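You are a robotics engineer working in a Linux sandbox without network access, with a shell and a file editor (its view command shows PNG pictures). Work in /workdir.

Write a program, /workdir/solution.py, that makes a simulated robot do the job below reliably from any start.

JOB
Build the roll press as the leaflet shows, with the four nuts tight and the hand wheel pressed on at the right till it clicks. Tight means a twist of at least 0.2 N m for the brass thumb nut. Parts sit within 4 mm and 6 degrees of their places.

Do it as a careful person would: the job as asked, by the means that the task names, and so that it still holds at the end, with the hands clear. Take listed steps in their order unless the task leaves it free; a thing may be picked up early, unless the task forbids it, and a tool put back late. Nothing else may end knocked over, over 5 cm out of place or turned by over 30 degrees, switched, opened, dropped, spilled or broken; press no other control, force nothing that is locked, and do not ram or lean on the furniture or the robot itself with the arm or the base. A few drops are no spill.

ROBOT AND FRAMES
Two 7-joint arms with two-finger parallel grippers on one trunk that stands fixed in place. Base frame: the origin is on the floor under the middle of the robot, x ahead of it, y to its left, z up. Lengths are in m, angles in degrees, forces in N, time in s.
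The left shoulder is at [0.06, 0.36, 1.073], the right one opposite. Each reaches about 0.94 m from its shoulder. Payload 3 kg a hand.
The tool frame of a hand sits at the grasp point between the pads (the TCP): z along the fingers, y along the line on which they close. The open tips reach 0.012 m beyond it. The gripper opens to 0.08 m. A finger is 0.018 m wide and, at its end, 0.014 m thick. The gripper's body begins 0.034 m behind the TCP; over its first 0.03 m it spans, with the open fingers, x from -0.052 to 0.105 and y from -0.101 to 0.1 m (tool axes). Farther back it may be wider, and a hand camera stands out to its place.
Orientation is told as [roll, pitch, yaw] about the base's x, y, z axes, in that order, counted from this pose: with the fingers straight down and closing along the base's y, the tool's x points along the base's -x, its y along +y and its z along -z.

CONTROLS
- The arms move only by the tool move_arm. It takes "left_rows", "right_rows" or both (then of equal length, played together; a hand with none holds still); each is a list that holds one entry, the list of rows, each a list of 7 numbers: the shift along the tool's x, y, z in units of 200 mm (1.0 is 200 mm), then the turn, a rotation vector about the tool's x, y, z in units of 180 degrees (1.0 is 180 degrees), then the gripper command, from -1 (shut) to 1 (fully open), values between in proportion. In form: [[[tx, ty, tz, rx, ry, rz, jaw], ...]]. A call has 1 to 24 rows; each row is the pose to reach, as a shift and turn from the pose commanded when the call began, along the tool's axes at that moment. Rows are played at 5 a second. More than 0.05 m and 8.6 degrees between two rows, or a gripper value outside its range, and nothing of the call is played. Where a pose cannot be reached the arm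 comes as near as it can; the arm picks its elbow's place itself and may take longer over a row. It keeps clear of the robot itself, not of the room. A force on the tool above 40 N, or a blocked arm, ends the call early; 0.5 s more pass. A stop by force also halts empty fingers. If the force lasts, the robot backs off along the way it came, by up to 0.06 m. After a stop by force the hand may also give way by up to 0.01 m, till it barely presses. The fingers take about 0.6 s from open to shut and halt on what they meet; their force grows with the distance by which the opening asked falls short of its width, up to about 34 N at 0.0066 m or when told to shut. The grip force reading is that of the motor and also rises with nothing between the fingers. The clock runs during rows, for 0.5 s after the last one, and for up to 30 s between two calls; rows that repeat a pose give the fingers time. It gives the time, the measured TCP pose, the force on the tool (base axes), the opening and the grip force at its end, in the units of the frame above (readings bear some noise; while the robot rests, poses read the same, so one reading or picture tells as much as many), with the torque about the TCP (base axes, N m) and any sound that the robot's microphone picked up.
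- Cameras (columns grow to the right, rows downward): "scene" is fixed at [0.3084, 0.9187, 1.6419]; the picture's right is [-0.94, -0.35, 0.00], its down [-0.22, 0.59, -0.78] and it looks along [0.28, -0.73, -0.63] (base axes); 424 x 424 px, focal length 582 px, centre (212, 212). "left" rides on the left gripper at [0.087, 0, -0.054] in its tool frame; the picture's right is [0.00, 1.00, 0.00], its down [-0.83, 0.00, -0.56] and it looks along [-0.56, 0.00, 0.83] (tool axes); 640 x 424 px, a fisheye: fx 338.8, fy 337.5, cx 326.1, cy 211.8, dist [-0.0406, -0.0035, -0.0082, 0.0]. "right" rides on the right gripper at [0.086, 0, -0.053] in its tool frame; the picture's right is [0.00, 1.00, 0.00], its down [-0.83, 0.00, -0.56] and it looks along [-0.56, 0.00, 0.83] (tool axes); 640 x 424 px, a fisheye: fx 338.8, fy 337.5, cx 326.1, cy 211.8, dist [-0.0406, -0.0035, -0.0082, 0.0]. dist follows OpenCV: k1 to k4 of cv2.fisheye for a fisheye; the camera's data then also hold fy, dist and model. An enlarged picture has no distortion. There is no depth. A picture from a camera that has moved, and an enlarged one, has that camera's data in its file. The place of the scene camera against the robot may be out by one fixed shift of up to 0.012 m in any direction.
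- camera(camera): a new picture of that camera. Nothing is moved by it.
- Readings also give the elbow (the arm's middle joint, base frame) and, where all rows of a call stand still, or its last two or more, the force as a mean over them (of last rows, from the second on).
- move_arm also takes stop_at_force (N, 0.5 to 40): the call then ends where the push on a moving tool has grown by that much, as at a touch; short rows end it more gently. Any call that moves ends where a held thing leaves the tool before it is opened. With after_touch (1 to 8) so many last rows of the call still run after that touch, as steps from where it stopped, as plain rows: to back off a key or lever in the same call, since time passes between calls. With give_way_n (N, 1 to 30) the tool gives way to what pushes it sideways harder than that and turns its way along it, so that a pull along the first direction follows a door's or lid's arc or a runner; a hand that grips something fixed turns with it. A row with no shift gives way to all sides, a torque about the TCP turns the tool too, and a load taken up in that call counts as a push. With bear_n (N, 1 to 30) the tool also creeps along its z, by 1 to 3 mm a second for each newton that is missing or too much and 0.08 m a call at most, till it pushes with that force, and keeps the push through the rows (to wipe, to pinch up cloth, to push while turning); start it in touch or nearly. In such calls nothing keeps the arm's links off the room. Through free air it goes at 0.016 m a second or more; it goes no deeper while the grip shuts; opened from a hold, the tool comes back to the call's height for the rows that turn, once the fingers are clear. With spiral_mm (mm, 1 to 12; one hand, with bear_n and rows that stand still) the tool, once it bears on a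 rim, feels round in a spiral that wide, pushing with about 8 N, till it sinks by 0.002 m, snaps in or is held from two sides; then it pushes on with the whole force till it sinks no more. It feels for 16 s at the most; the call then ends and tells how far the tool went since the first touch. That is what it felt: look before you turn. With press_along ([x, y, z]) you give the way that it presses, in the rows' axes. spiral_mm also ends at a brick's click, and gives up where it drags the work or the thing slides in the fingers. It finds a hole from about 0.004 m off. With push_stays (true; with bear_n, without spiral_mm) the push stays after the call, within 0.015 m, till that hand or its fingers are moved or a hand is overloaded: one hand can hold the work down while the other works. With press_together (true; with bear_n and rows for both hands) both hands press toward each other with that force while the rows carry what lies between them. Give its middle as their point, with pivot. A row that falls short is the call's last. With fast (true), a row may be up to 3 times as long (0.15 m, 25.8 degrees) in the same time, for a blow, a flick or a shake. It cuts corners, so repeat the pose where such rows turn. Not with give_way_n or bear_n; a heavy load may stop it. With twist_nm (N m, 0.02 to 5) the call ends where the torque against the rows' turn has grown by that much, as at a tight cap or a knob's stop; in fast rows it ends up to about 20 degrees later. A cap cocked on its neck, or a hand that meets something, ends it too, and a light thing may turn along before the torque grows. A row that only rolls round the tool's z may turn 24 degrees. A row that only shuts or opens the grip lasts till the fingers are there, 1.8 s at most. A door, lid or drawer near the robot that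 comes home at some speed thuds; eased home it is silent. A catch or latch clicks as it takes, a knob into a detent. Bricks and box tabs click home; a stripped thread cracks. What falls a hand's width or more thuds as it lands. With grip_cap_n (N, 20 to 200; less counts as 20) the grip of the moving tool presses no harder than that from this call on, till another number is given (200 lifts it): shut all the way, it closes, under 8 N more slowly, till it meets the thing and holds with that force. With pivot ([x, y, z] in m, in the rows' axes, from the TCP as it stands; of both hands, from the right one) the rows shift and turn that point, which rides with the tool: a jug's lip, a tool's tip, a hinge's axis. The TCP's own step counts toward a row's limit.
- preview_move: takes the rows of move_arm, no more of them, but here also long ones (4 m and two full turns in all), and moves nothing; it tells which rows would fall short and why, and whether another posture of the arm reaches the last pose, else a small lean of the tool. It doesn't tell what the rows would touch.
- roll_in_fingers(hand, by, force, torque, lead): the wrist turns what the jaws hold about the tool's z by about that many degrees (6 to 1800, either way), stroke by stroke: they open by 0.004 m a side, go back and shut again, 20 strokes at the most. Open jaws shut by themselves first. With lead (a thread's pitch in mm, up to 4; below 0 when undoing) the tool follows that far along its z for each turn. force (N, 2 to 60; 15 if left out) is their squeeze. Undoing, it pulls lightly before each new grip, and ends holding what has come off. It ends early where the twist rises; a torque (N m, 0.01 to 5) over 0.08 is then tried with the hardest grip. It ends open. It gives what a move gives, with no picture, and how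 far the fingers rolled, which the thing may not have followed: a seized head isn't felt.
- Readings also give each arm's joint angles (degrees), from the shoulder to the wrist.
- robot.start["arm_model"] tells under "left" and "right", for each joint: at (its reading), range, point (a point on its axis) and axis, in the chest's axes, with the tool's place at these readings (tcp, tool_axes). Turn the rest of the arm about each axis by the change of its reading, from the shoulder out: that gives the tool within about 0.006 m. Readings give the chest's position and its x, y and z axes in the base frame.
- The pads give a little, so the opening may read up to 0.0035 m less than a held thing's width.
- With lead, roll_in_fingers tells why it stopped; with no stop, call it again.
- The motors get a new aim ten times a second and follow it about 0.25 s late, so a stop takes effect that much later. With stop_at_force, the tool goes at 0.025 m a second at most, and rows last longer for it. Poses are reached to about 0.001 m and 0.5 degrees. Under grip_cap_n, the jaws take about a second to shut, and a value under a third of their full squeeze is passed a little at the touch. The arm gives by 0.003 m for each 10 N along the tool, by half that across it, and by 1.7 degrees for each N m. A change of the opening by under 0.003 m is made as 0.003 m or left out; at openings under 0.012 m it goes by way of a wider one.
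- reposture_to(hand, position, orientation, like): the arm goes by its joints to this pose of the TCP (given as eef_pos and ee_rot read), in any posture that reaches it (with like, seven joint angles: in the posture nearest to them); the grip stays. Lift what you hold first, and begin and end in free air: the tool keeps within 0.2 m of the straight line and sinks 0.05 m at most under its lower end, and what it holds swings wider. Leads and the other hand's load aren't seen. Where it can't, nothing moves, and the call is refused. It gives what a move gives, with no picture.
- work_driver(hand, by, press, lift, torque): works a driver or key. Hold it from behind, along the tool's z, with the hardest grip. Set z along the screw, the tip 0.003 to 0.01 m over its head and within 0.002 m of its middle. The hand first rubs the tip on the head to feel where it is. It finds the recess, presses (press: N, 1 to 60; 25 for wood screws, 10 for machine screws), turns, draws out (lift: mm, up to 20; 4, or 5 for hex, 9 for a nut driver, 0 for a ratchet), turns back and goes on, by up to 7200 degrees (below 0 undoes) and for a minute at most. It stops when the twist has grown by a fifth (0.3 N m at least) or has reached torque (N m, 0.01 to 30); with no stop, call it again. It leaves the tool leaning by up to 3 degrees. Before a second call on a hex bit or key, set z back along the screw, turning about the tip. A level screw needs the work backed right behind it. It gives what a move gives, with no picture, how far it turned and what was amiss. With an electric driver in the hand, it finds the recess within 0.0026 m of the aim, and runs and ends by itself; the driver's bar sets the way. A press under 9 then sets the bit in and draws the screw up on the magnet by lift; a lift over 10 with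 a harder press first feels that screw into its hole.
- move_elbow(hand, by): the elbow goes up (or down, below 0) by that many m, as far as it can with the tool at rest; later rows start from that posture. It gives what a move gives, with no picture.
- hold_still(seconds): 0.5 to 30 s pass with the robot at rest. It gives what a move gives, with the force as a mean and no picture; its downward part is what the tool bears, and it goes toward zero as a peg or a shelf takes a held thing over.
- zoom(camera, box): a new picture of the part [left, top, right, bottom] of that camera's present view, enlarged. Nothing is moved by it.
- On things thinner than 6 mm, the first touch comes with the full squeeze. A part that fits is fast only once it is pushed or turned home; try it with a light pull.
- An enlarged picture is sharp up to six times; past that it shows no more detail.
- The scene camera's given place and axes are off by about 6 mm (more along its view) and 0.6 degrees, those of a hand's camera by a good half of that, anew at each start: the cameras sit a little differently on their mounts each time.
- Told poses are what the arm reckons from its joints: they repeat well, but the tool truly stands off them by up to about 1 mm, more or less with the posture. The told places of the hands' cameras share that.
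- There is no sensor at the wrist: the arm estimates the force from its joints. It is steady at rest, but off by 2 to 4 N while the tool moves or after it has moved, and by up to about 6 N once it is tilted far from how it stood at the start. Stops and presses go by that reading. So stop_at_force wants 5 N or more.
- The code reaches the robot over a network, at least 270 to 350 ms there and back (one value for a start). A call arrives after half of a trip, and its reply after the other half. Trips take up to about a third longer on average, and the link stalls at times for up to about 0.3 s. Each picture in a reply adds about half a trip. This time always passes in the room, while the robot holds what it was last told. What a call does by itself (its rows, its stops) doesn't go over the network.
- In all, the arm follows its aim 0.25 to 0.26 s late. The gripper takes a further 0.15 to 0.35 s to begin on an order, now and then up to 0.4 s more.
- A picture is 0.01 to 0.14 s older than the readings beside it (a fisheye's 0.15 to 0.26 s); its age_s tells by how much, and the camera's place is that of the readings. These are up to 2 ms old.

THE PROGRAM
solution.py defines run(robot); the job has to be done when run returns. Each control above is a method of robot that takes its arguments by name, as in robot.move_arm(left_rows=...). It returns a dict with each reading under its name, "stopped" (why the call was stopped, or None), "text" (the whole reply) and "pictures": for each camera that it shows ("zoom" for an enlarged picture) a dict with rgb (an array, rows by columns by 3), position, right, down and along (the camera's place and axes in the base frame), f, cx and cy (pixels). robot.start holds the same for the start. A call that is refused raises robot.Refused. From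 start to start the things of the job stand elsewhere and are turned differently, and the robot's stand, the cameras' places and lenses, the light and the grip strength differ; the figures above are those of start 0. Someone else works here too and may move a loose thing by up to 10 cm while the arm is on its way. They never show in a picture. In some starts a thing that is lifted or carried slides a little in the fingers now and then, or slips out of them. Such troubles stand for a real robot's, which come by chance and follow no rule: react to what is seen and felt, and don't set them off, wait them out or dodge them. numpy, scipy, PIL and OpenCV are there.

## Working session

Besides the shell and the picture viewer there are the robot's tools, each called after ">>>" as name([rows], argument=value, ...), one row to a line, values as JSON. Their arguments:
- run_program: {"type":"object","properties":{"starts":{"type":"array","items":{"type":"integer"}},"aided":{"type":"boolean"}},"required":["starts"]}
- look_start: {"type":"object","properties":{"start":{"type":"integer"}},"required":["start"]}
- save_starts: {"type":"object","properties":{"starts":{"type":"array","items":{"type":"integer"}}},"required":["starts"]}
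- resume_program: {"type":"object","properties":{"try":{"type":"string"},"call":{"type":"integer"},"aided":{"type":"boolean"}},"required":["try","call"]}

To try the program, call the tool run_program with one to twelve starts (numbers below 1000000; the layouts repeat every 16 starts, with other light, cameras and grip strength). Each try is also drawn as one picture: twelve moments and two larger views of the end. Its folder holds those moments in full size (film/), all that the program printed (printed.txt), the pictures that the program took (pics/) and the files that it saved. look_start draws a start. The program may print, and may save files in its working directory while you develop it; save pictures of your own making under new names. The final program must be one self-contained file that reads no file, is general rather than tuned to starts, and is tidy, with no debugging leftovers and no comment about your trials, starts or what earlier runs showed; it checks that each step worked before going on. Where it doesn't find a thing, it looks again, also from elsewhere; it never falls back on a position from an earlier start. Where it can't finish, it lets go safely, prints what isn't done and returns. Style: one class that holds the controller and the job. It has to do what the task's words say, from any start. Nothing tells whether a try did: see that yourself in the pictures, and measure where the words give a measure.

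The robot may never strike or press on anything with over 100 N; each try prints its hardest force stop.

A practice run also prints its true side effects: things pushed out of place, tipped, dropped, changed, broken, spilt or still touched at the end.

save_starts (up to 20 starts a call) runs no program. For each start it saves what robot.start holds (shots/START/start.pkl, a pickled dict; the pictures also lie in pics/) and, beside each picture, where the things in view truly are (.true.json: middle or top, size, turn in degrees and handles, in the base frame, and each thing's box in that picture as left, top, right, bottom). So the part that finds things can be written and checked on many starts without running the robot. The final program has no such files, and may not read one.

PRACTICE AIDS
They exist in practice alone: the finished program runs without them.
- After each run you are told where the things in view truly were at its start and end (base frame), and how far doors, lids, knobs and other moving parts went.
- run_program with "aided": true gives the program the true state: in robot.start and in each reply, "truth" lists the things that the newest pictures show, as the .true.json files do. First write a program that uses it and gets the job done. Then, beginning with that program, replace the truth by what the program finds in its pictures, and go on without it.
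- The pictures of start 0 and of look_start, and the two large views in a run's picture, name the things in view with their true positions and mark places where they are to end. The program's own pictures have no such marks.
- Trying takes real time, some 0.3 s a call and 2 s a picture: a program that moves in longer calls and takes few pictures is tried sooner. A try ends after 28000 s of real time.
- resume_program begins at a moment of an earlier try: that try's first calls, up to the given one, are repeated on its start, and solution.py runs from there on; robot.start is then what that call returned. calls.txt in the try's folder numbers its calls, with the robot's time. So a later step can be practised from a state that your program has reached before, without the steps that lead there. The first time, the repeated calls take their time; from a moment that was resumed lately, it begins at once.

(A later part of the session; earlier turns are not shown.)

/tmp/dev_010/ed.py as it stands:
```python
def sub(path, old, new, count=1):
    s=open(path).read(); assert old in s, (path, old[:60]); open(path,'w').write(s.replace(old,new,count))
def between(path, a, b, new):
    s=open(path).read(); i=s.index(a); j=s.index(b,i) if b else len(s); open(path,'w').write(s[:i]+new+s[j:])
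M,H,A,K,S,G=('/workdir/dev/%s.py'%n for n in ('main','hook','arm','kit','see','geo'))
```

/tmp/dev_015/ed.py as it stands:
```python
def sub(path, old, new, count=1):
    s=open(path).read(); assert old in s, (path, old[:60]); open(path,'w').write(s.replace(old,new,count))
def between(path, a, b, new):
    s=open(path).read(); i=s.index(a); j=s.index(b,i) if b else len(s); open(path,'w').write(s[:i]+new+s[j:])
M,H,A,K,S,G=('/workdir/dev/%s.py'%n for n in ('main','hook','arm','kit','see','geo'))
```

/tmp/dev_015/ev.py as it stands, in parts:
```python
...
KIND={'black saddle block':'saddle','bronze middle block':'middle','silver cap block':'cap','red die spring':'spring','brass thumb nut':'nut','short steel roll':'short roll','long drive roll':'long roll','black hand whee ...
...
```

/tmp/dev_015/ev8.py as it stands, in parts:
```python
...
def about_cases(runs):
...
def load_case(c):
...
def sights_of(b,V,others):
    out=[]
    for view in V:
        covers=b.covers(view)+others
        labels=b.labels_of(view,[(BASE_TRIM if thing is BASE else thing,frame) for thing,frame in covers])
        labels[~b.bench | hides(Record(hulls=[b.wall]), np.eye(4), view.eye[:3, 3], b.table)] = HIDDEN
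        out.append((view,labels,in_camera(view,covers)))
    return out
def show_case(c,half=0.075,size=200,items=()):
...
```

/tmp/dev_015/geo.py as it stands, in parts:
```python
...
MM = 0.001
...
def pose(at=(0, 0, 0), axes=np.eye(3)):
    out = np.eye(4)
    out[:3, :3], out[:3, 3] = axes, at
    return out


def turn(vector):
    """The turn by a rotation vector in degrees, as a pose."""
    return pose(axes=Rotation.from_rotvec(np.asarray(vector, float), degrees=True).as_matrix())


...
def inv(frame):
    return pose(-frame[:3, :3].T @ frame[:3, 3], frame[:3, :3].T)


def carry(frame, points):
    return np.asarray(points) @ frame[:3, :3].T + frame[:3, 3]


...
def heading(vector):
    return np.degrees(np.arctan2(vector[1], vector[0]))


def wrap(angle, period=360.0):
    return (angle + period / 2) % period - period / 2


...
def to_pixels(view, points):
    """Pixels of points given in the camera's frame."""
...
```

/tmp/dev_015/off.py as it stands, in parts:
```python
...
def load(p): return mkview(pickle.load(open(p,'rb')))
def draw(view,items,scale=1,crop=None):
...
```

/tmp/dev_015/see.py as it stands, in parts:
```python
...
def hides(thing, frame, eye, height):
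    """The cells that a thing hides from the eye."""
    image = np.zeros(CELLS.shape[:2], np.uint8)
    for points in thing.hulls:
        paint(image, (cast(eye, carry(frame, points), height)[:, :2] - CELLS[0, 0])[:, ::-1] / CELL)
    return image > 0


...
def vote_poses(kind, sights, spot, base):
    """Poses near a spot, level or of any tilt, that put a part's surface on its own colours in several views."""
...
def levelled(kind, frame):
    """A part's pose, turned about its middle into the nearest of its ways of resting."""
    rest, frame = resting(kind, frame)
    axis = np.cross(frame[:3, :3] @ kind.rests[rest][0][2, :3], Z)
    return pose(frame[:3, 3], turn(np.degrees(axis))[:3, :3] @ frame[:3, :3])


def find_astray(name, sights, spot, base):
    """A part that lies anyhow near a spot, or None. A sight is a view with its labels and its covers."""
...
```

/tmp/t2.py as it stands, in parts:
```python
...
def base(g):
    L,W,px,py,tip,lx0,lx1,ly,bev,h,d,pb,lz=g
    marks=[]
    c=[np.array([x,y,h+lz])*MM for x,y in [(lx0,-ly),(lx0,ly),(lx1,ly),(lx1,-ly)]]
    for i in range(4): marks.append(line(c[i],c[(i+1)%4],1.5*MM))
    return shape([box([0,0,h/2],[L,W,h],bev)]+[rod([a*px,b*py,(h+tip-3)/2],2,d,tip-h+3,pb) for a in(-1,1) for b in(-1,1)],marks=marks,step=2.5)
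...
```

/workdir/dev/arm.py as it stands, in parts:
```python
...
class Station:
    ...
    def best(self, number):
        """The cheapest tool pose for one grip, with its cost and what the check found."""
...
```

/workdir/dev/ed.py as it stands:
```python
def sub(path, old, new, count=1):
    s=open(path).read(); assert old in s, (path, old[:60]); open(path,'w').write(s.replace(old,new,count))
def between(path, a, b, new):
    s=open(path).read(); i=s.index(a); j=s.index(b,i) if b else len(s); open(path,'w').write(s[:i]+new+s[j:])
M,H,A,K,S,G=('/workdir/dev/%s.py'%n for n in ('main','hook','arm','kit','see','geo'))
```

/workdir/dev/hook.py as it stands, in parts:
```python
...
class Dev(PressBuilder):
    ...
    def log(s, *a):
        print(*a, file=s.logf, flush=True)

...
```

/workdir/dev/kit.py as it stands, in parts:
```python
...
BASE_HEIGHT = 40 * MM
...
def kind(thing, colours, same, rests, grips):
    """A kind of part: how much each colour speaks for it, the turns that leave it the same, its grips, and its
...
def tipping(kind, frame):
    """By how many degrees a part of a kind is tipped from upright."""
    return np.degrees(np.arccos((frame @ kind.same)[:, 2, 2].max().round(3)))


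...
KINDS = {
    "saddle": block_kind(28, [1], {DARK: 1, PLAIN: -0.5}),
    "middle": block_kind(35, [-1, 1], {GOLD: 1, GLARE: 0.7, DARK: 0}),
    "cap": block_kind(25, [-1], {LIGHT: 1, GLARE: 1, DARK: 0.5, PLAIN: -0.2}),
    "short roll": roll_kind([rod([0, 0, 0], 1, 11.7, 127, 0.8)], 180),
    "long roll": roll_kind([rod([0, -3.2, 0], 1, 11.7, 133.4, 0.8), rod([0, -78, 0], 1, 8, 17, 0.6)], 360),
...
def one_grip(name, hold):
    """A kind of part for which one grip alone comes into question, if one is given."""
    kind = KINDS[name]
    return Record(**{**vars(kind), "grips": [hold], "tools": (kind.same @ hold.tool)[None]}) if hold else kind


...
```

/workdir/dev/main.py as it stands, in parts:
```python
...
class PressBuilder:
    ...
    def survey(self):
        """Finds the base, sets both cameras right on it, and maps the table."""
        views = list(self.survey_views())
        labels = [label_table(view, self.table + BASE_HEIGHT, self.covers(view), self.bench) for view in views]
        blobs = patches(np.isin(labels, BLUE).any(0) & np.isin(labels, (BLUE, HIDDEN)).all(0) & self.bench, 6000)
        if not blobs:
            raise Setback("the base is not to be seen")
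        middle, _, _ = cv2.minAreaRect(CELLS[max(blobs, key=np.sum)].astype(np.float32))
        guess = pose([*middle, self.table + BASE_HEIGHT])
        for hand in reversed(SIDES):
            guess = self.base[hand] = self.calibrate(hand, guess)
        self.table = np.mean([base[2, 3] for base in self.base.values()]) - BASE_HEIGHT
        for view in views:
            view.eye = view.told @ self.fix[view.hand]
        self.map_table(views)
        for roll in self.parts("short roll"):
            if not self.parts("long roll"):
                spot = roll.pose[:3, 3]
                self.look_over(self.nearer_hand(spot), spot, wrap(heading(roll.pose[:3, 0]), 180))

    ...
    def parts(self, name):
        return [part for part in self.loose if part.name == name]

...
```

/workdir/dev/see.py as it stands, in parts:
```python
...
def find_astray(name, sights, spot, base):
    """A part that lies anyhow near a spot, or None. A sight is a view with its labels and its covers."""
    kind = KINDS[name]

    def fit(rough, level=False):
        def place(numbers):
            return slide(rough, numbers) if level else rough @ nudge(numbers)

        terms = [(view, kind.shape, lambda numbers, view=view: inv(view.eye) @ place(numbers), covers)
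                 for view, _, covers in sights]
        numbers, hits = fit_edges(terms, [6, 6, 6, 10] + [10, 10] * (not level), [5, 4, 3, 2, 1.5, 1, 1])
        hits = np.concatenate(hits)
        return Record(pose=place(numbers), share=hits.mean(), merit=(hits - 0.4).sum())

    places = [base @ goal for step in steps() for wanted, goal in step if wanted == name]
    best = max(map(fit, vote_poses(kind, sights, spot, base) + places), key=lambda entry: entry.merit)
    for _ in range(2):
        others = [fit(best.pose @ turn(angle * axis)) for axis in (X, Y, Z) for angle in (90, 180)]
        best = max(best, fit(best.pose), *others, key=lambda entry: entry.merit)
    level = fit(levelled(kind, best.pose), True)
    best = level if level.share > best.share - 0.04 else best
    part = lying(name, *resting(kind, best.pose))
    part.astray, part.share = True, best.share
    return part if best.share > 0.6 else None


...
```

```bash
cd /workdir; export OMP_NUM_THREADS=1; python3 - <<'E'
exec(open('/workdir/dev/ed.py').read())
sub(S,"""    part.astray, part.share = True, best.share
    return part if best.share > 0.6 else None""","""    part.astray, part.share = True, best.share
    return part""")
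E
cat > /tmp/a5.py <<'E'
exec(open('/workdir/dev/ev8.py').read())
from multiprocessing import Pool
C=pickle.load(open('/tmp/about17.pkl','rb'))
U={}
for c in C:
    v=pickle.load(open(c['pics'][0],'rb')); key=(c['run'],c['name'],tuple(np.round(v['tool'][:2,3]/0.03)))
    U.setdefault(key,c)
C=list(U.values()); pickle.dump(C,open('/tmp/about17u.pkl','wb'))
def one(i):
    c=C[i]; b,V,o,spot,true=load_case(c); name=c['name']; k=KINDS[name]
    s=f"{i} {c['run'][23:]} #{c['call']} {name[0]} "+(f"{true['centre']} {true['tilt']} d{np.linalg.norm((true['at']-spot)[:2])*1000:.0f}" if true else 'none')
    if true: s+=' near:'+','.join(f'{p.name[:2]}{p.proof:.2f}' for p in b.loose if np.linalg.norm(p.pose[:3,3]-true['at'])<0.05)
    for keep in (lambda p:True, lambda p:p.proof>0.8 and 'roll' not in p.name):
        o=[(KINDS[p.name].shape,p.pose) for p in b.loose if keep(p)]
        S=sights_of(b,V,o); p=find_astray(name,S,spot,V[0].base)
        e=(carry(p.pose,[0,-0.0113*(name=='long roll'),0])-(true['at'] if true else 0))*1000
        s+=f" | e{e.round().astype(int)} tip {tipping(k,p.pose):.0f} s{p.share:.2f}"
    return s
cv2.setNumThreads(1)
for s in Pool(2).map(one,range(len(C))): print(re.sub(' +',' ',s))
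E
time python3 /tmp/a5.py
```

```text
0 64 #104 s [0.757, -0.288, 0.757] 90 d133 near: | e[ 0 -1 0] tip 0 s0.65 | e[ 0 -1 0] tip 0 s0.65
1 64 #196 l [0.807, -0.286, 0.757] 90 d3 near: | e[ 1 0 -1] tip 0 s0.62 | e[ 1 0 -1] tip 0 s0.62
2 65 #137 l [0.738, -0.064, 0.757] 90 d6 near: | e[ 0 0 -2] tip 0 s0.59 | e[ 0 0 -2] tip 0 s0.59
3 65 #150 l [0.738, -0.064, 0.757] 90 d169 near: | e[ 0 -2 -2] tip 0 s0.54 | e[ 0 -2 -2] tip 0 s0.54
4 65 #326 l [0.642, 0.07, 0.757] 90 d277 near:sh0.84 | e[148 18 89] tip 0 s0.42 | e[-15 -32 2] tip 19 s0.40
5 67 #103 s [0.884, -0.17, 0.757] 90 d99 near: | e[ 1 0 -1] tip 0 s0.62 | e[ 1 0 -1] tip 0 s0.62
6 67 #189 l [0.851, -0.25, 0.763] 90 d13 near: | e[ 1 0 -2] tip 0 s0.68 | e[ 1 0 -2] tip 0 s0.68
7 69 #76 s [0.812, -0.21, 0.763] 90 d10 near: | e[ 0 0 -2] tip 0 s0.68 | e[3 1 2] tip 0 s0.48
8 69 #89 s [0.812, -0.21, 0.763] 90 d213 near: | e[ 1 -1 -2] tip 0 s0.69 | e[ 1 -1 -2] tip 0 s0.69
9 69 #113 s [0.82, -0.132, 0.757] 90 d71 near: | e[ 2 3 -8] tip 0 s0.40 | e[ 1 0 -2] tip 0 s0.60
10 69 #225 s [0.82, -0.132, 0.757] 90 d102 near:lo0.77 | e[-46 125 50] tip 84 s0.27 | e[13 0 6] tip 0 s0.38
11 69 #312 s [0.82, -0.132, 0.757] 90 d101 near:lo0.77 | e[-37 134 48] tip 3 s0.26 | e[ 0 -3 4] tip 0 s0.48
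12 70 #96 s [0.792, -0.213, 0.757] 90 d104 near: | e[ 0 -1 -2] tip 0 s0.55 | e[ 0 -1 -2] tip 0 s0.55
13 70 #108 s [0.792, -0.213, 0.757] 90 d213 near: | e[-7 -9 6] tip 26 s0.34 | e[-7 -1 7] tip 35 s0.38
14 70 #197 s [0.792, -0.213, 0.757] 90 d95 near:lo0.83 | e[ -6 213 52] tip 0 s0.38 | e[ 0 0 -1] tip 0 s0.65
15 71 #226 s [0.639, -0.173, 0.757] 90 d158 near:ca0.64 | e[142 382 48] tip 3 s0.34 | e[150 57 4] tip 0 s0.61
16 71 #314 s [0.639, -0.173, 0.757] 90 d399 near:ca0.64 | e[155 375 36] tip 7 s0.20 | e[ 65 537 0] tip 0 s0.51
17 71 #327 s [0.639, -0.173, 0.757] 90 d187 near:ca0.64 | e[ -8 -46 6] tip 69 s0.28 | e[ 3 -2 2] tip 0 s0.47
18 72 #79 s [0.798, -0.149, 0.762] 81 d7 near:lo0.53 | e[ -9 272 47] tip 17 s0.32 | e[-4 3 8] tip 33 s0.36
19 72 #92 s [0.798, -0.149, 0.762] 81 d249 near:lo0.53 | e[-96 165 19] tip 58 s0.22 | e[-3 22 3] tip 18 s0.44
20 72 #223 s [0.798, -0.149, 0.762] 81 d67 near:lo0.63 | e[-16 297 34] tip 0 s0.50 | e[-66 -57 -1] tip 0 s0.65
21 75 #94 s [0.796, -0.228, 0.77] 111 d6 near:ca0.57 | e[-5 1 30] tip 40 s0.35 | e[ 0 0 -2] tip 21 s0.63
22 75 #106 s [0.796, -0.228, 0.77] 111 d128 near:ca0.57 | e[-17 3 0] tip 0 s0.26 | e[ -1 -2 -14] tip 0 s0.36
23 75 #191 s [0.796, -0.228, 0.77] 111 d142 near:ca0.57 | e[ 0 1 -2] tip 22 s0.66 | e[ 0 1 -2] tip 21 s0.63
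24 75 #520 l [0.761, -0.264, 0.757] 90 d1 near: | e[ 1 -1 -2] tip 0 s0.54 | e[ 1 -1 -2] tip 0 s0.54
25 75 #532 l [0.761, -0.264, 0.757] 90 d164 near: | e[ 1 -1 -2] tip 0 s0.59 | e[ 1 -1 -2] tip 0 s0.59
26 76 #83 s [1.183, -0.184, 0.757] 90 d403 near: | e[-486 272 49] tip 35 s0.30 | e[-456 -43 4] tip 0 s0.62
27 76 #96 s [1.183, -0.184, 0.757] 90 d493 near: | e[-438 403 21] tip 63 s0.20 | e[-438 403 21] tip 63 s0.20
28 76 #181 s [1.183, -0.184, 0.757] 90 d427 near: | e[-406 284 49] tip 78 s0.52 | e[-456 -43 4] tip 0 s0.57
29 79 #80 s [0.775, -0.016, 0.812] 65 d30 near: | e[ 0 1 -1] tip 25 s0.77 | e[ 70 -255 -50] tip 0 s0.65
30 79 #173 l [0.695, -0.264, 0.757] 90 d212 near:nu0.91,nu0.86 | e[ 3 4 -3] tip 0 s0.48 | e[ 3 4 -3] tip 0 s0.48
31 79 #186 l [0.695, -0.264, 0.757] 90 d278 near:nu0.91,nu0.86 | e[-29 40 28] tip 26 s0.39 | e[-21 38 37] tip 32 s0.32
32 79 #271 l [0.695, -0.264, 0.757] 90 d183 near:nu1.13,ca0.65,nu1.00 | e[ 73 279 78] tip 3 s0.51 | e[ 0 0 -2] tip 0 s0.62
real	4m55.905s
user	8m44.396s
sys	0m8.478s
```

```bash
cd /workdir; export OMP_NUM_THREADS=1; cat > /tmp/a6.py <<'E'
exec(open('/workdir/dev/ev8.py').read())
C=pickle.load(open('/tmp/about17u.pkl','rb'))
rows=[show_case(C[i],half=0.1,size=230)[:230] for i in (9,17,18,24,30)]
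cv2.imwrite('/tmp/o.png',np.vstack(rows))
E
python3 /tmp/a6.py
```

```text
(no output)
```

View /tmp/o.png

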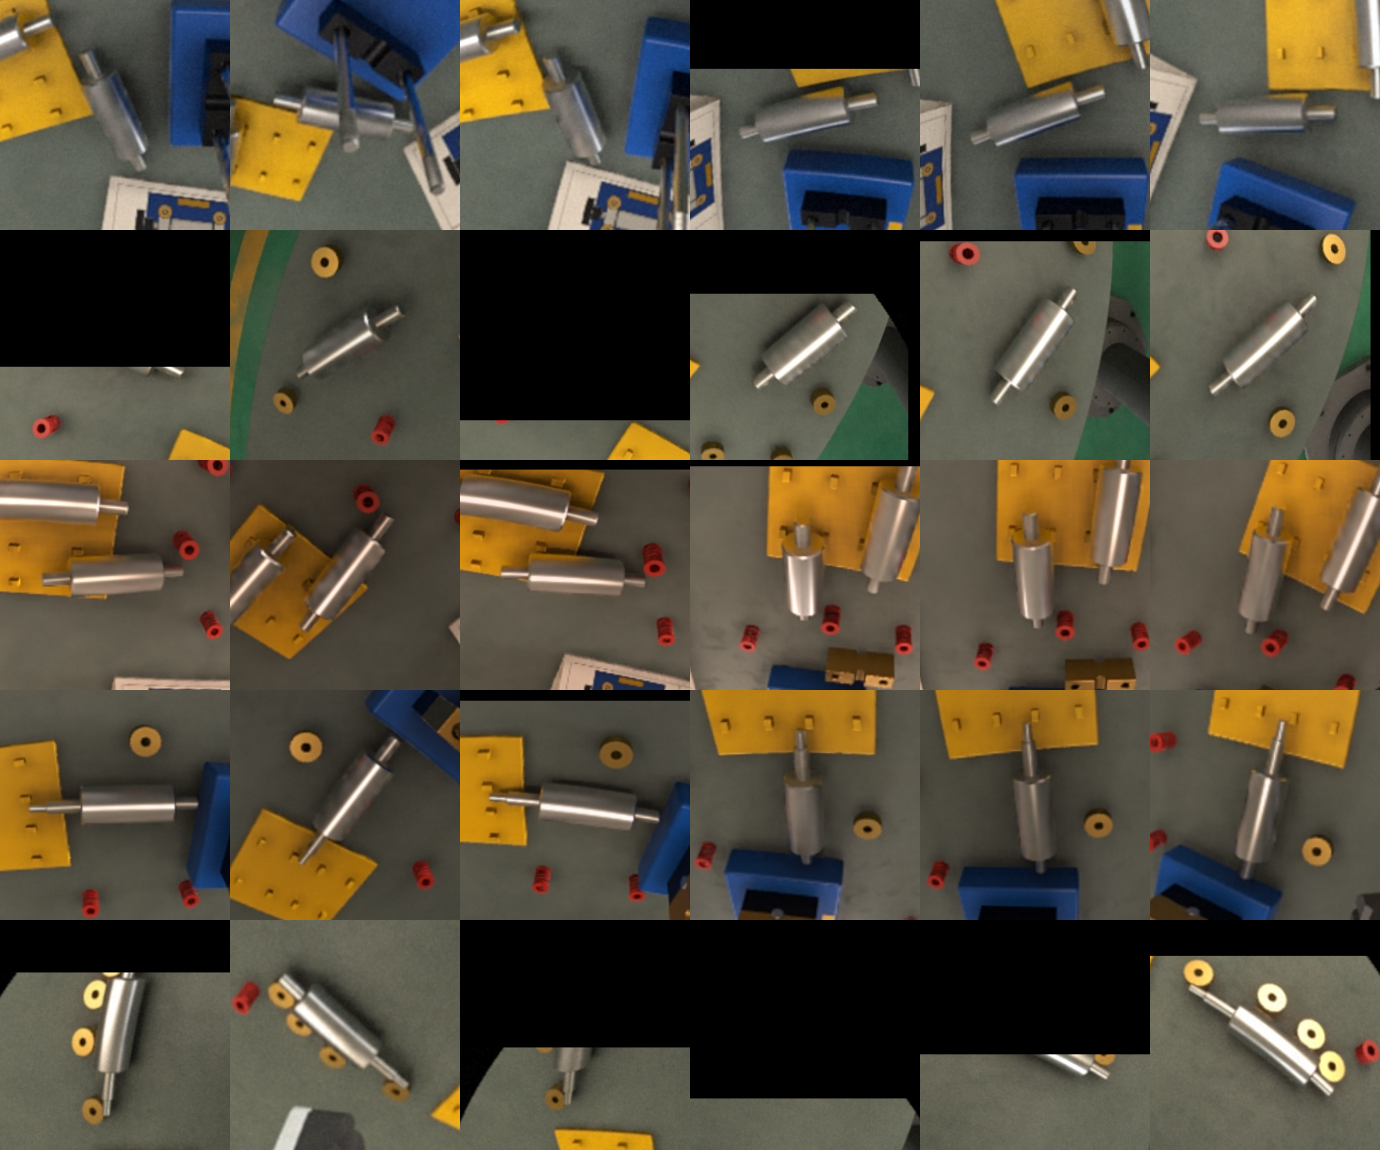

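```bash
cd /workdir; export OMP_NUM_THREADS=1; cat > /tmp/a7.py <<'E'
exec(open('/workdir/dev/ev.py').read())
import re
R={}
for run in sorted(glob.glob('/workdir/runs/01[67]_*')):
    last=None; T=[]
    for l in open(run+'/log.txt'):
        m=re.match(r'  #(\d+) pic (\d+) (\w+)',l)
        if m: last=f'{run}/p{int(m.group(2)):03d}_{m.group(3)}.pkl'; 
        if m and 'survey' in last: T+=pickle.load(open(last,'rb'))['truth'] or []
        if l.startswith('  saw') and ('cap/' in l or 'roll' in l or 'shor/' in l or 'long/' in l):
            d=pickle.load(open(last,'rb')); TT=(d['truth'] or [])+(T if d['why']=='calibrate' else [])
            for k,r,x,y,s,f in re.findall(r'(\w+)/(\d)\((-?\d+),(-?\d+),-?\d+\) s([\d.]+) f(-?[\d.]+)',l):
                near=min(TT,key=lambda t:np.hypot(t['centre'][0]-int(x)/1000,t['centre'][1]-int(y)/1000),default=None)
                if not near: continue
                dist=np.hypot(near['centre'][0]-int(x)/1000,near['centre'][1]-int(y)/1000)
                real=KIND.get(near['name'],'?')[:4]==k and dist<0.02
                if k=='cap' or not real: R.setdefault((k,int(r)>0,real),[]).append((float(s),float(f),KIND.get(near['name'],near['name'])[:6] if dist<0.06 else '-',run[-2:]))
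for k,v in sorted(R.items()):
    a=np.array([x[:2] for x in v]); print(k,len(v),'share',np.percentile(a[:,0],[0,5,50,95,100]),'fill',np.percentile(a[:,1],[0,50,100]), {x[2] for x in v} if not k[2] else '')
E
python3 /tmp/a7.py
```

```text
('cap', False, False) 25 share [0.38  0.394 0.54  0.664 0.68 ] fill [-0.01  0.71  0.86] {'-', 'short ', 'long r'}
('cap', False, np.True_) 296 share [0.59  0.66  0.78  0.913 0.96 ] fill [0.09 0.68 0.96] 
('cap', True, False) 14 share [0.52  0.54  0.63  0.817 0.83 ] fill [0.55 0.73 0.92] {'-', 'long r'}
('cap', True, np.True_) 2 share [0.68  0.689 0.77  0.851 0.86 ] fill [0.76  0.765 0.77 ] 
('long', False, np.False_) 8 share [0.4   0.428 0.675 0.746 0.76 ] fill [0.51  0.535 0.73 ] {'short ', 'long r'}
('nut', False, False) 2 share [0.42  0.426 0.48  0.534 0.54 ] fill [0.89  0.905 0.92 ] {'middle'}
('shor', False, False) 9 share [0.45 0.51 0.66 0.75 0.75] fill [0.14 0.21 0.63] {'long r'}
('whee', False, False) 85 share [0.52 0.73 0.87 0.96 0.97] fill [0.12 0.86 0.89] {'-'}
```

```bash
cd /workdir; export OMP_NUM_THREADS=1; python3 - <<'E'
exec(open('/workdir/dev/ed.py').read())
sub(S,"""        others = [fit(best.pose @ turn(angle * axis)) for axis in (X, Y, Z) for angle in (90, 180)]
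        best = max(best, fit(best.pose), *others, key=lambda entry: entry.merit)
""","""        others = [best.pose @ change for axis in (X, Y, Z) for change in
                  (turn(90 * axis), turn(180 * axis), pose(6 * MM * axis), pose(-6 * MM * axis))]
        best = max(best, *map(fit, [best.pose, levelled(kind, best.pose), *others]), key=lambda entry: entry.merit)
""")
sub(S,"""    part.astray, part.share = True, best.share
    return part""","""    part.astray, part.share = True, best.share
    part.fill = kind.weights[np.concatenate([labels[hides(kind.shape, part.pose, view.eye[:3, 3], height)]
                                             for view, labels, _ in sights])].mean()
    return part""")
sub(S,'''    kind = KINDS[name]

    def fit(rough, level=False):''','''    kind, height = KINDS[name], base[2, 3] - BASE_HEIGHT

    def fit(rough, level=False):''')
E
cat > /tmp/a5.py <<'E'
exec(open('/workdir/dev/ev8.py').read())
from multiprocessing import Pool
C=pickle.load(open('/tmp/about17u.pkl','rb'))
def one(i):
    c=C[i]; b,V,o,spot,true=load_case(c); name=c['name']; k=KINDS[name]; t=time.time()
    s=f"{i} {c['run'][23:]} #{c['call']} {name[0]} "+(f"{true['tilt']} d{np.linalg.norm((true['at']-spot)[:2])*1000:.0f}" if true else 'none')
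    vague=[p for p in b.loose if 'roll' in p.name and p.pose[2,3]<b.table+0.02]+sorted(b.parts('cap'),key=lambda p:-p.proof)[2:]
    o=[(KINDS[p.name].shape,p.pose) for p in b.loose if p not in vague]
    S=sights_of(b,V,o); p=find_astray(name,S,spot,V[0].base)
    e=(carry(p.pose,[0,-0.0113*(name=='long roll'),0])-(true['at'] if true else 0))*1000
    s+=f" | e{e.round().astype(int)} tip {tipping(k,p.pose):.0f} s{p.share:.2f} f{p.fill:.2f} [{time.time()-t:.0f}]"
    return s
cv2.setNumThreads(1)
for s in Pool(2).map(one,[int(a) for a in sys.argv[1:]] or range(len(C))): print(re.sub(' +',' ',s))
E
time python3 /tmp/a5.py
```

```text
0 64 #104 s 90 d133 | e[ 0 -1 0] tip 0 s0.65 f0.43 [10]
1 64 #196 l 90 d3 | e[ 1 0 -1] tip 0 s0.62 f0.45 [11]
2 65 #137 l 90 d6 | e[ 0 0 -2] tip 0 s0.59 f0.68 [12]
3 65 #150 l 90 d169 | e[ 0 -2 -2] tip 0 s0.54 f0.40 [10]
4 65 #326 l 90 d277 | e[-14 -23 -1] tip 18 s0.40 f0.29 [10]
5 67 #103 s 90 d99 | e[ 1 0 -1] tip 0 s0.62 f0.68 [11]
6 67 #189 l 90 d13 | e[ 1 0 -2] tip 0 s0.68 f0.52 [11]
7 69 #76 s 90 d10 | e[ 0 0 -2] tip 0 s0.68 f0.42 [10]
8 69 #89 s 90 d213 | e[ 1 -1 -2] tip 0 s0.69 f0.20 [10]
9 69 #113 s 90 d71 | e[ 1 0 -2] tip 0 s0.60 f0.43 [10]
10 69 #225 s 90 d102 | e[0 0 0] tip 0 s0.66 f0.41 [11]
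11 69 #312 s 90 d101 | e[ 1 -1 2] tip 7 s0.48 f0.43 [12]
12 70 #96 s 90 d104 | e[ 0 -1 -2] tip 0 s0.55 f0.67 [11]
13 70 #108 s 90 d213 | e[ -3 -20 -10] tip 26 s0.38 f0.33 [10]
14 70 #197 s 90 d95 | e[ 0 0 -1] tip 0 s0.65 f0.66 [11]
15 71 #226 s 90 d158 | e[-1 0 -2] tip 0 s0.56 f0.38 [10]
16 71 #314 s 90 d399 | e[ 65 537 0] tip 0 s0.51 f0.51 [10]
17 71 #327 s 90 d187 | e[-1 0 -2] tip 0 s0.55 f0.36 [10]
18 72 #79 s 81 d7 | e[ 0 1 -2] tip 38 s0.37 f0.59 [11]
19 72 #92 s 81 d249 | e[ 1 2 -7] tip 0 s0.52 f0.34 [11]
20 72 #223 s 81 d67 | e[ 0 0 -1] tip 9 s0.67 f0.53 [11]
21 75 #94 s 111 d6 | e[ 0 0 -2] tip 21 s0.64 f0.57 [12]
22 75 #106 s 111 d128 | e[ 1 -1 -2] tip 21 s0.65 f0.30 [12]
23 75 #191 s 111 d142 | e[ 0 1 -2] tip 22 s0.63 f0.54 [12]
24 75 #520 l 90 d1 | e[ 1 -1 -2] tip 0 s0.54 f0.57 [13]
25 75 #532 l 90 d164 | e[ 1 -1 -2] tip 0 s0.59 f0.46 [12]
26 76 #83 s 90 d403 | e[-486 272 49] tip 35 s0.30 f0.02 [11]
27 76 #96 s 90 d493 | e[-432 410 -1] tip 4 s0.22 f-0.05 [11]
28 76 #181 s 90 d427 | e[-405 285 49] tip 72 s0.55 f-0.01 [11]
29 79 #80 s 65 d30 | e[ 0 1 -1] tip 25 s0.77 f0.23 [12]
30 79 #173 l 90 d212 | e[ 0 0 -1] tip 0 s0.65 f0.24 [12]
31 79 #186 l 90 d278 | e[-29 40 28] tip 26 s0.39 f0.08 [12]
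32 79 #271 l 90 d183 | e[ 0 0 -2] tip 0 s0.62 f0.32 [12]
real	3m27.982s
user	6m8.546s
sys	0m4.606s
```

```bash
cd /workdir; export OMP_NUM_THREADS=1; cat > /tmp/a8.py <<'E'
exec(open('/workdir/dev/ev8.py').read())
C=pickle.load(open('/tmp/about17u.pkl','rb'))
rows=[]
for i in (16,18,11):
    c=C[i]; b,V,o,spot,true=load_case(c); name=c['name']; k=KINDS[name]
    print(i,[(p.name,p.pose[:3,3].round(3).tolist(),round(p.proof,2)) for p in b.loose if p.name in('cap','long roll','short roll','saddle','middle')], true['yaw'])
    vague=[p for p in b.loose if 'roll' in p.name and p.pose[2,3]<b.table+0.02]+sorted(b.parts('cap'),key=lambda p:-p.proof)[2:]
    o=[(KINDS[p.name].shape,p.pose) for p in b.loose if p not in vague]
    S=sights_of(b,V,o); p=find_astray(name,S,spot,V[0].base)
    print(p.pose[:3,3],heading(p.pose[:3,1]),p.pose[2,1])
    for f in vote_poses(k,S,spot,V[0].base): print('   ',((f[:3,3]-true['at'])*1000).round(),round(wrap(heading(f[:3,1]),180)),round(np.degrees(np.arcsin(f[2,1]))))
    row=[]
    for v,l,cov in S:
        px=to_pixels(v,carry(inv(v.eye),p.pose[:3,3])); r=0.1/np.linalg.norm(p.pose[:3,3]-v.eye[:3,3])*338
        g=np.stack(np.meshgrid(*[np.linspace(-r,r,230)]*2),-1)+px
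        row.append(cv2.remap(np.ascontiguousarray(draw(v,[(k.shape,p.pose)],1,covers=cov)),*np.moveaxis(g.astype(np.float32),-1,0),cv2.INTER_LINEAR))
    rows.append(np.hstack(row))
cv2.imwrite('/tmp/o.png',np.vstack(rows))
E
python3 /tmp/a8.py
```

```text
16 [('cap', [0.626, 0.67, 0.752], np.float64(1.16)), ('cap', [0.64, -0.164, 0.752], np.float64(0.64)), ('cap', [0.667, 0.264, 0.752], np.float64(1.11)), ('middle', [0.626, 0.486, 0.757], np.float64(1.02)), ('middle', [0.847, 0.428, 0.757], np.float64(1.09)), ('long roll', [0.704, 0.365, 0.756], np.float64(0.57))] 150.0
[0.704 0.365 0.755] 179.7703813012782 6.221864550658472e-06
    [ 64. 543.  -1.] 10 0
    [ 62. 537.  -1.] -2 0
    [ 67. 540.   8.] 1 -13
    [ 65. 541.   6.] 1 -10
    [ 56. 538.  -2.] -2 2
    [ 67. 535.   4.] -1 17
    [ 65. 539.  -1.] 11 16
18 [('middle', [0.859, 0.445, 0.757], np.float64(1.1)), ('cap', [0.633, 0.165, 0.752], np.float64(0.83)), ('cap', [0.83, 0.285, 0.752], np.float64(0.82)), ('middle', [0.733, -0.018, 0.757], np.float64(1.22)), ('long roll', [0.73, -0.206, 0.763], np.float64(0.78)), ('long roll', [0.795, -0.132, 0.757], np.float64(0.53))] -40.0
[ 0.798 -0.147  0.76 ] 76.66031805386069 -0.6225596749644781
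    [ 2. 16. -8.] -82 0
    [ 9.  5. -8.] -82 0
    [-4.  5. 12.] 69 -37
    [-3.  3. 17.] 73 -37
    [-5. -3. 14.] 68 -40
    [ 0.  1. 12.] 85 -31
    [ 0. 11.  6.] 85 38
11 [('long roll', [0.749, -0.231, 0.764], np.float64(0.85)), ('long roll', [0.82, -0.132, 0.757], np.float64(0.77)), ('saddle', [1.031, -0.712, 0.755], np.float64(0.55)), ('cap', [0.611, -0.004, 0.753], np.float64(1.04)), ('cap', [0.639, 0.316, 0.753], np.float64(0.91)), ('saddle', [0.8, -0.711, 0.755], np.float64(0.63)), ('middle', [0.762, 0.3, 0.758], np.float64(1.21)), ('middle', [0.857, 0.397, 0.758], np.float64(1.0))] -71.0
[ 0.822 -0.133  0.76 ] 26.60256814007331 -0.12276642925111067
    [12. 12.  2.] 19 0
    [15. 15. -3.] 19 0
    [5. 2. 5.] 25 -15
    [6. 7. 7.] 15 -18
    [11.  8.  9.] 29 15
    [18. 14.  3.] 21 5
    [11.  4.  3.] 26 -13
```

View /tmp/o.png

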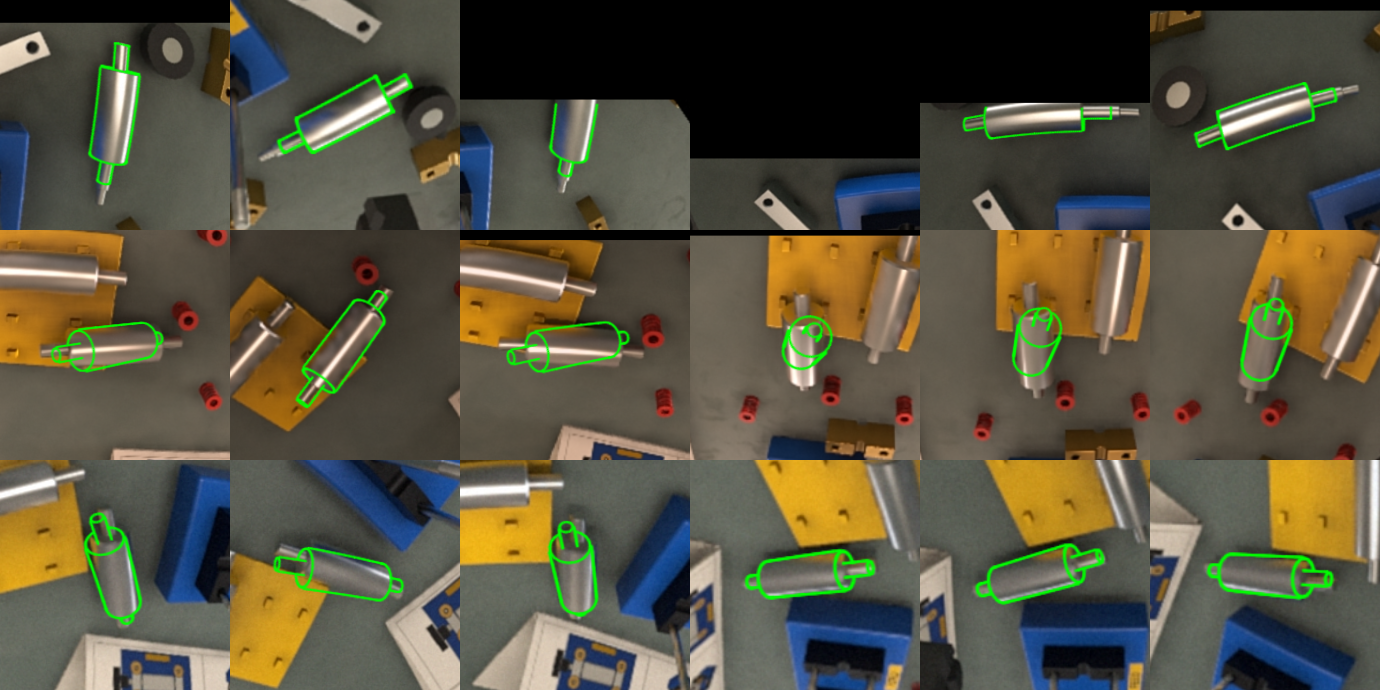

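```bash
cd /workdir; export OMP_NUM_THREADS=1; python3 - <<'E'
exec(open('/workdir/dev/ed.py').read())
between(S,"    for _ in range(2):\n        others = [best.pose","    level = fit(levelled","""    changes = [change for axis in (X, Y, Z) for change in (turn(90 * axis), turn(180 * axis), turn(12 * axis),
                                                           turn(-12 * axis), pose(6 * MM * axis), pose(-6 * MM * axis))]
    for _ in range(5):
        starts = [best.pose, levelled(kind, best.pose), *(best.pose @ changes)]
        before, best = best, max(best, *map(fit, starts), key=lambda entry: entry.merit)
        if best.share < before.share + 0.01:
            break
""")
E
time python3 /tmp/a5.py
```

```text
0 64 #104 s 90 d133 | e[ 0 -1 0] tip 0 s0.65 f0.43 [10]
1 64 #196 l 90 d3 | e[ 1 0 -1] tip 0 s0.62 f0.45 [11]
2 65 #137 l 90 d6 | e[ 0 0 -2] tip 0 s0.59 f0.68 [11]
3 65 #150 l 90 d169 | e[ 0 -2 -2] tip 0 s0.54 f0.40 [11]
4 65 #326 l 90 d277 | e[-12 -2 -26] tip 28 s0.50 f0.33 [25]
5 67 #103 s 90 d99 | e[ 1 0 -1] tip 0 s0.62 f0.68 [10]
6 67 #189 l 90 d13 | e[ 1 0 -2] tip 0 s0.68 f0.52 [16]
7 69 #76 s 90 d10 | e[ 0 0 -2] tip 0 s0.68 f0.42 [10]
8 69 #89 s 90 d213 | e[ 1 -1 -2] tip 0 s0.69 f0.20 [14]
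9 69 #113 s 90 d71 | e[ 1 0 -2] tip 0 s0.60 f0.43 [15]
10 69 #225 s 90 d102 | e[0 0 0] tip 0 s0.65 f0.41 [19]
11 69 #312 s 90 d101 | e[ 0 0 -1] tip 0 s0.64 f0.43 [29]
12 70 #96 s 90 d104 | e[ 0 -1 -2] tip 0 s0.55 f0.67 [9]
13 70 #108 s 90 d213 | e[ 9 -7 -2] tip 11 s0.50 f0.42 [25]
14 70 #197 s 90 d95 | e[ 0 0 -1] tip 0 s0.65 f0.66 [10]
15 71 #226 s 90 d158 | e[-1 0 -2] tip 0 s0.56 f0.38 [18]
16 71 #314 s 90 d399 | e[ 65 537 0] tip 0 s0.52 f0.51 [9]
17 71 #327 s 90 d187 | e[-1 0 -2] tip 0 s0.55 f0.36 [13]
18 72 #79 s 81 d7 | e[ 0 0 -1] tip 9 s0.63 f0.58 [19]
19 72 #92 s 81 d249 | e[ 0 -1 -2] tip 9 s0.64 f0.31 [22]
20 72 #223 s 81 d67 | e[ 0 0 -1] tip 9 s0.67 f0.53 [10]
21 75 #94 s 111 d6 | e[ 0 0 -2] tip 21 s0.63 f0.57 [10]
22 75 #106 s 111 d128 | e[ 1 -1 -2] tip 21 s0.65 f0.30 [14]
23 75 #191 s 111 d142 | e[ 0 1 -2] tip 22 s0.63 f0.54 [10]
24 75 #520 l 90 d1 | e[ 1 -1 -2] tip 0 s0.54 f0.57 [10]
25 75 #532 l 90 d164 | e[ 1 -1 -2] tip 0 s0.59 f0.46 [15]
26 76 #83 s 90 d403 | e[-486 272 49] tip 35 s0.30 f0.02 [9]
27 76 #96 s 90 d493 | e[-432 408 -1] tip 0 s0.14 f-0.06 [9]
28 76 #181 s 90 d427 | e[-405 285 49] tip 72 s0.56 f-0.01 [17]
29 79 #80 s 65 d30 | e[ 0 1 -1] tip 25 s0.77 f0.23 [10]
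30 79 #173 l 90 d212 | e[ 0 0 -1] tip 0 s0.65 f0.24 [14]
31 79 #186 l 90 d278 | e[-29 40 28] tip 26 s0.39 f0.08 [14]
32 79 #271 l 90 d183 | e[ 0 0 -2] tip 0 s0.62 f0.32 [15]
real	4m15.919s
user	7m46.527s
sys	0m5.495s
```

```bash
cd /workdir; export OMP_NUM_THREADS=1; cat > /tmp/a9.py <<'E'
exec(open('/workdir/dev/ev8.py').read())
from multiprocessing import Pool
C=about_cases(sorted(glob.glob('/workdir/runs/01[26]_*')))
def one(i):
    c=C[i]; b,V,o,spot,true=load_case(c); name=c['name']; k=KINDS[name]; t=time.time()
    s=f"{i} {c['run'][14:17]}_{c['run'][23:]} {name} "+(f"{true['tilt']} d{np.linalg.norm((true['at']-spot)[:2])*1000:.0f}" if true else 'none')
    o=[(KINDS[p.name].shape,p.pose) for p in b.loose if not true or np.linalg.norm(p.pose[:3,3]-true['at'])>0.015]
    S=sights_of(b,V,o); p=find_astray(name,S,spot,V[0].base)
    e=(carry(p.pose,[0,-0.0113*(name=='long roll'),0])-(true['at'] if true else 0))*1000
    s+=f" e{np.linalg.norm(e):.0f} tip {tipping(k,p.pose):.0f} s{p.share:.2f} f{p.fill:.2f}"
    return s
cv2.setNumThreads(1)
print(len(C))
print('; '.join(re.sub(' +',' ',s).replace('0.','.') for s in Pool(2).map(one,range(len(C)))))
E
time python3 /tmp/a9.py
```

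```text
88
Still running in the background as job /tmp/bash_jobs.1000/e54a6f3bf542 (pid 9896).
```

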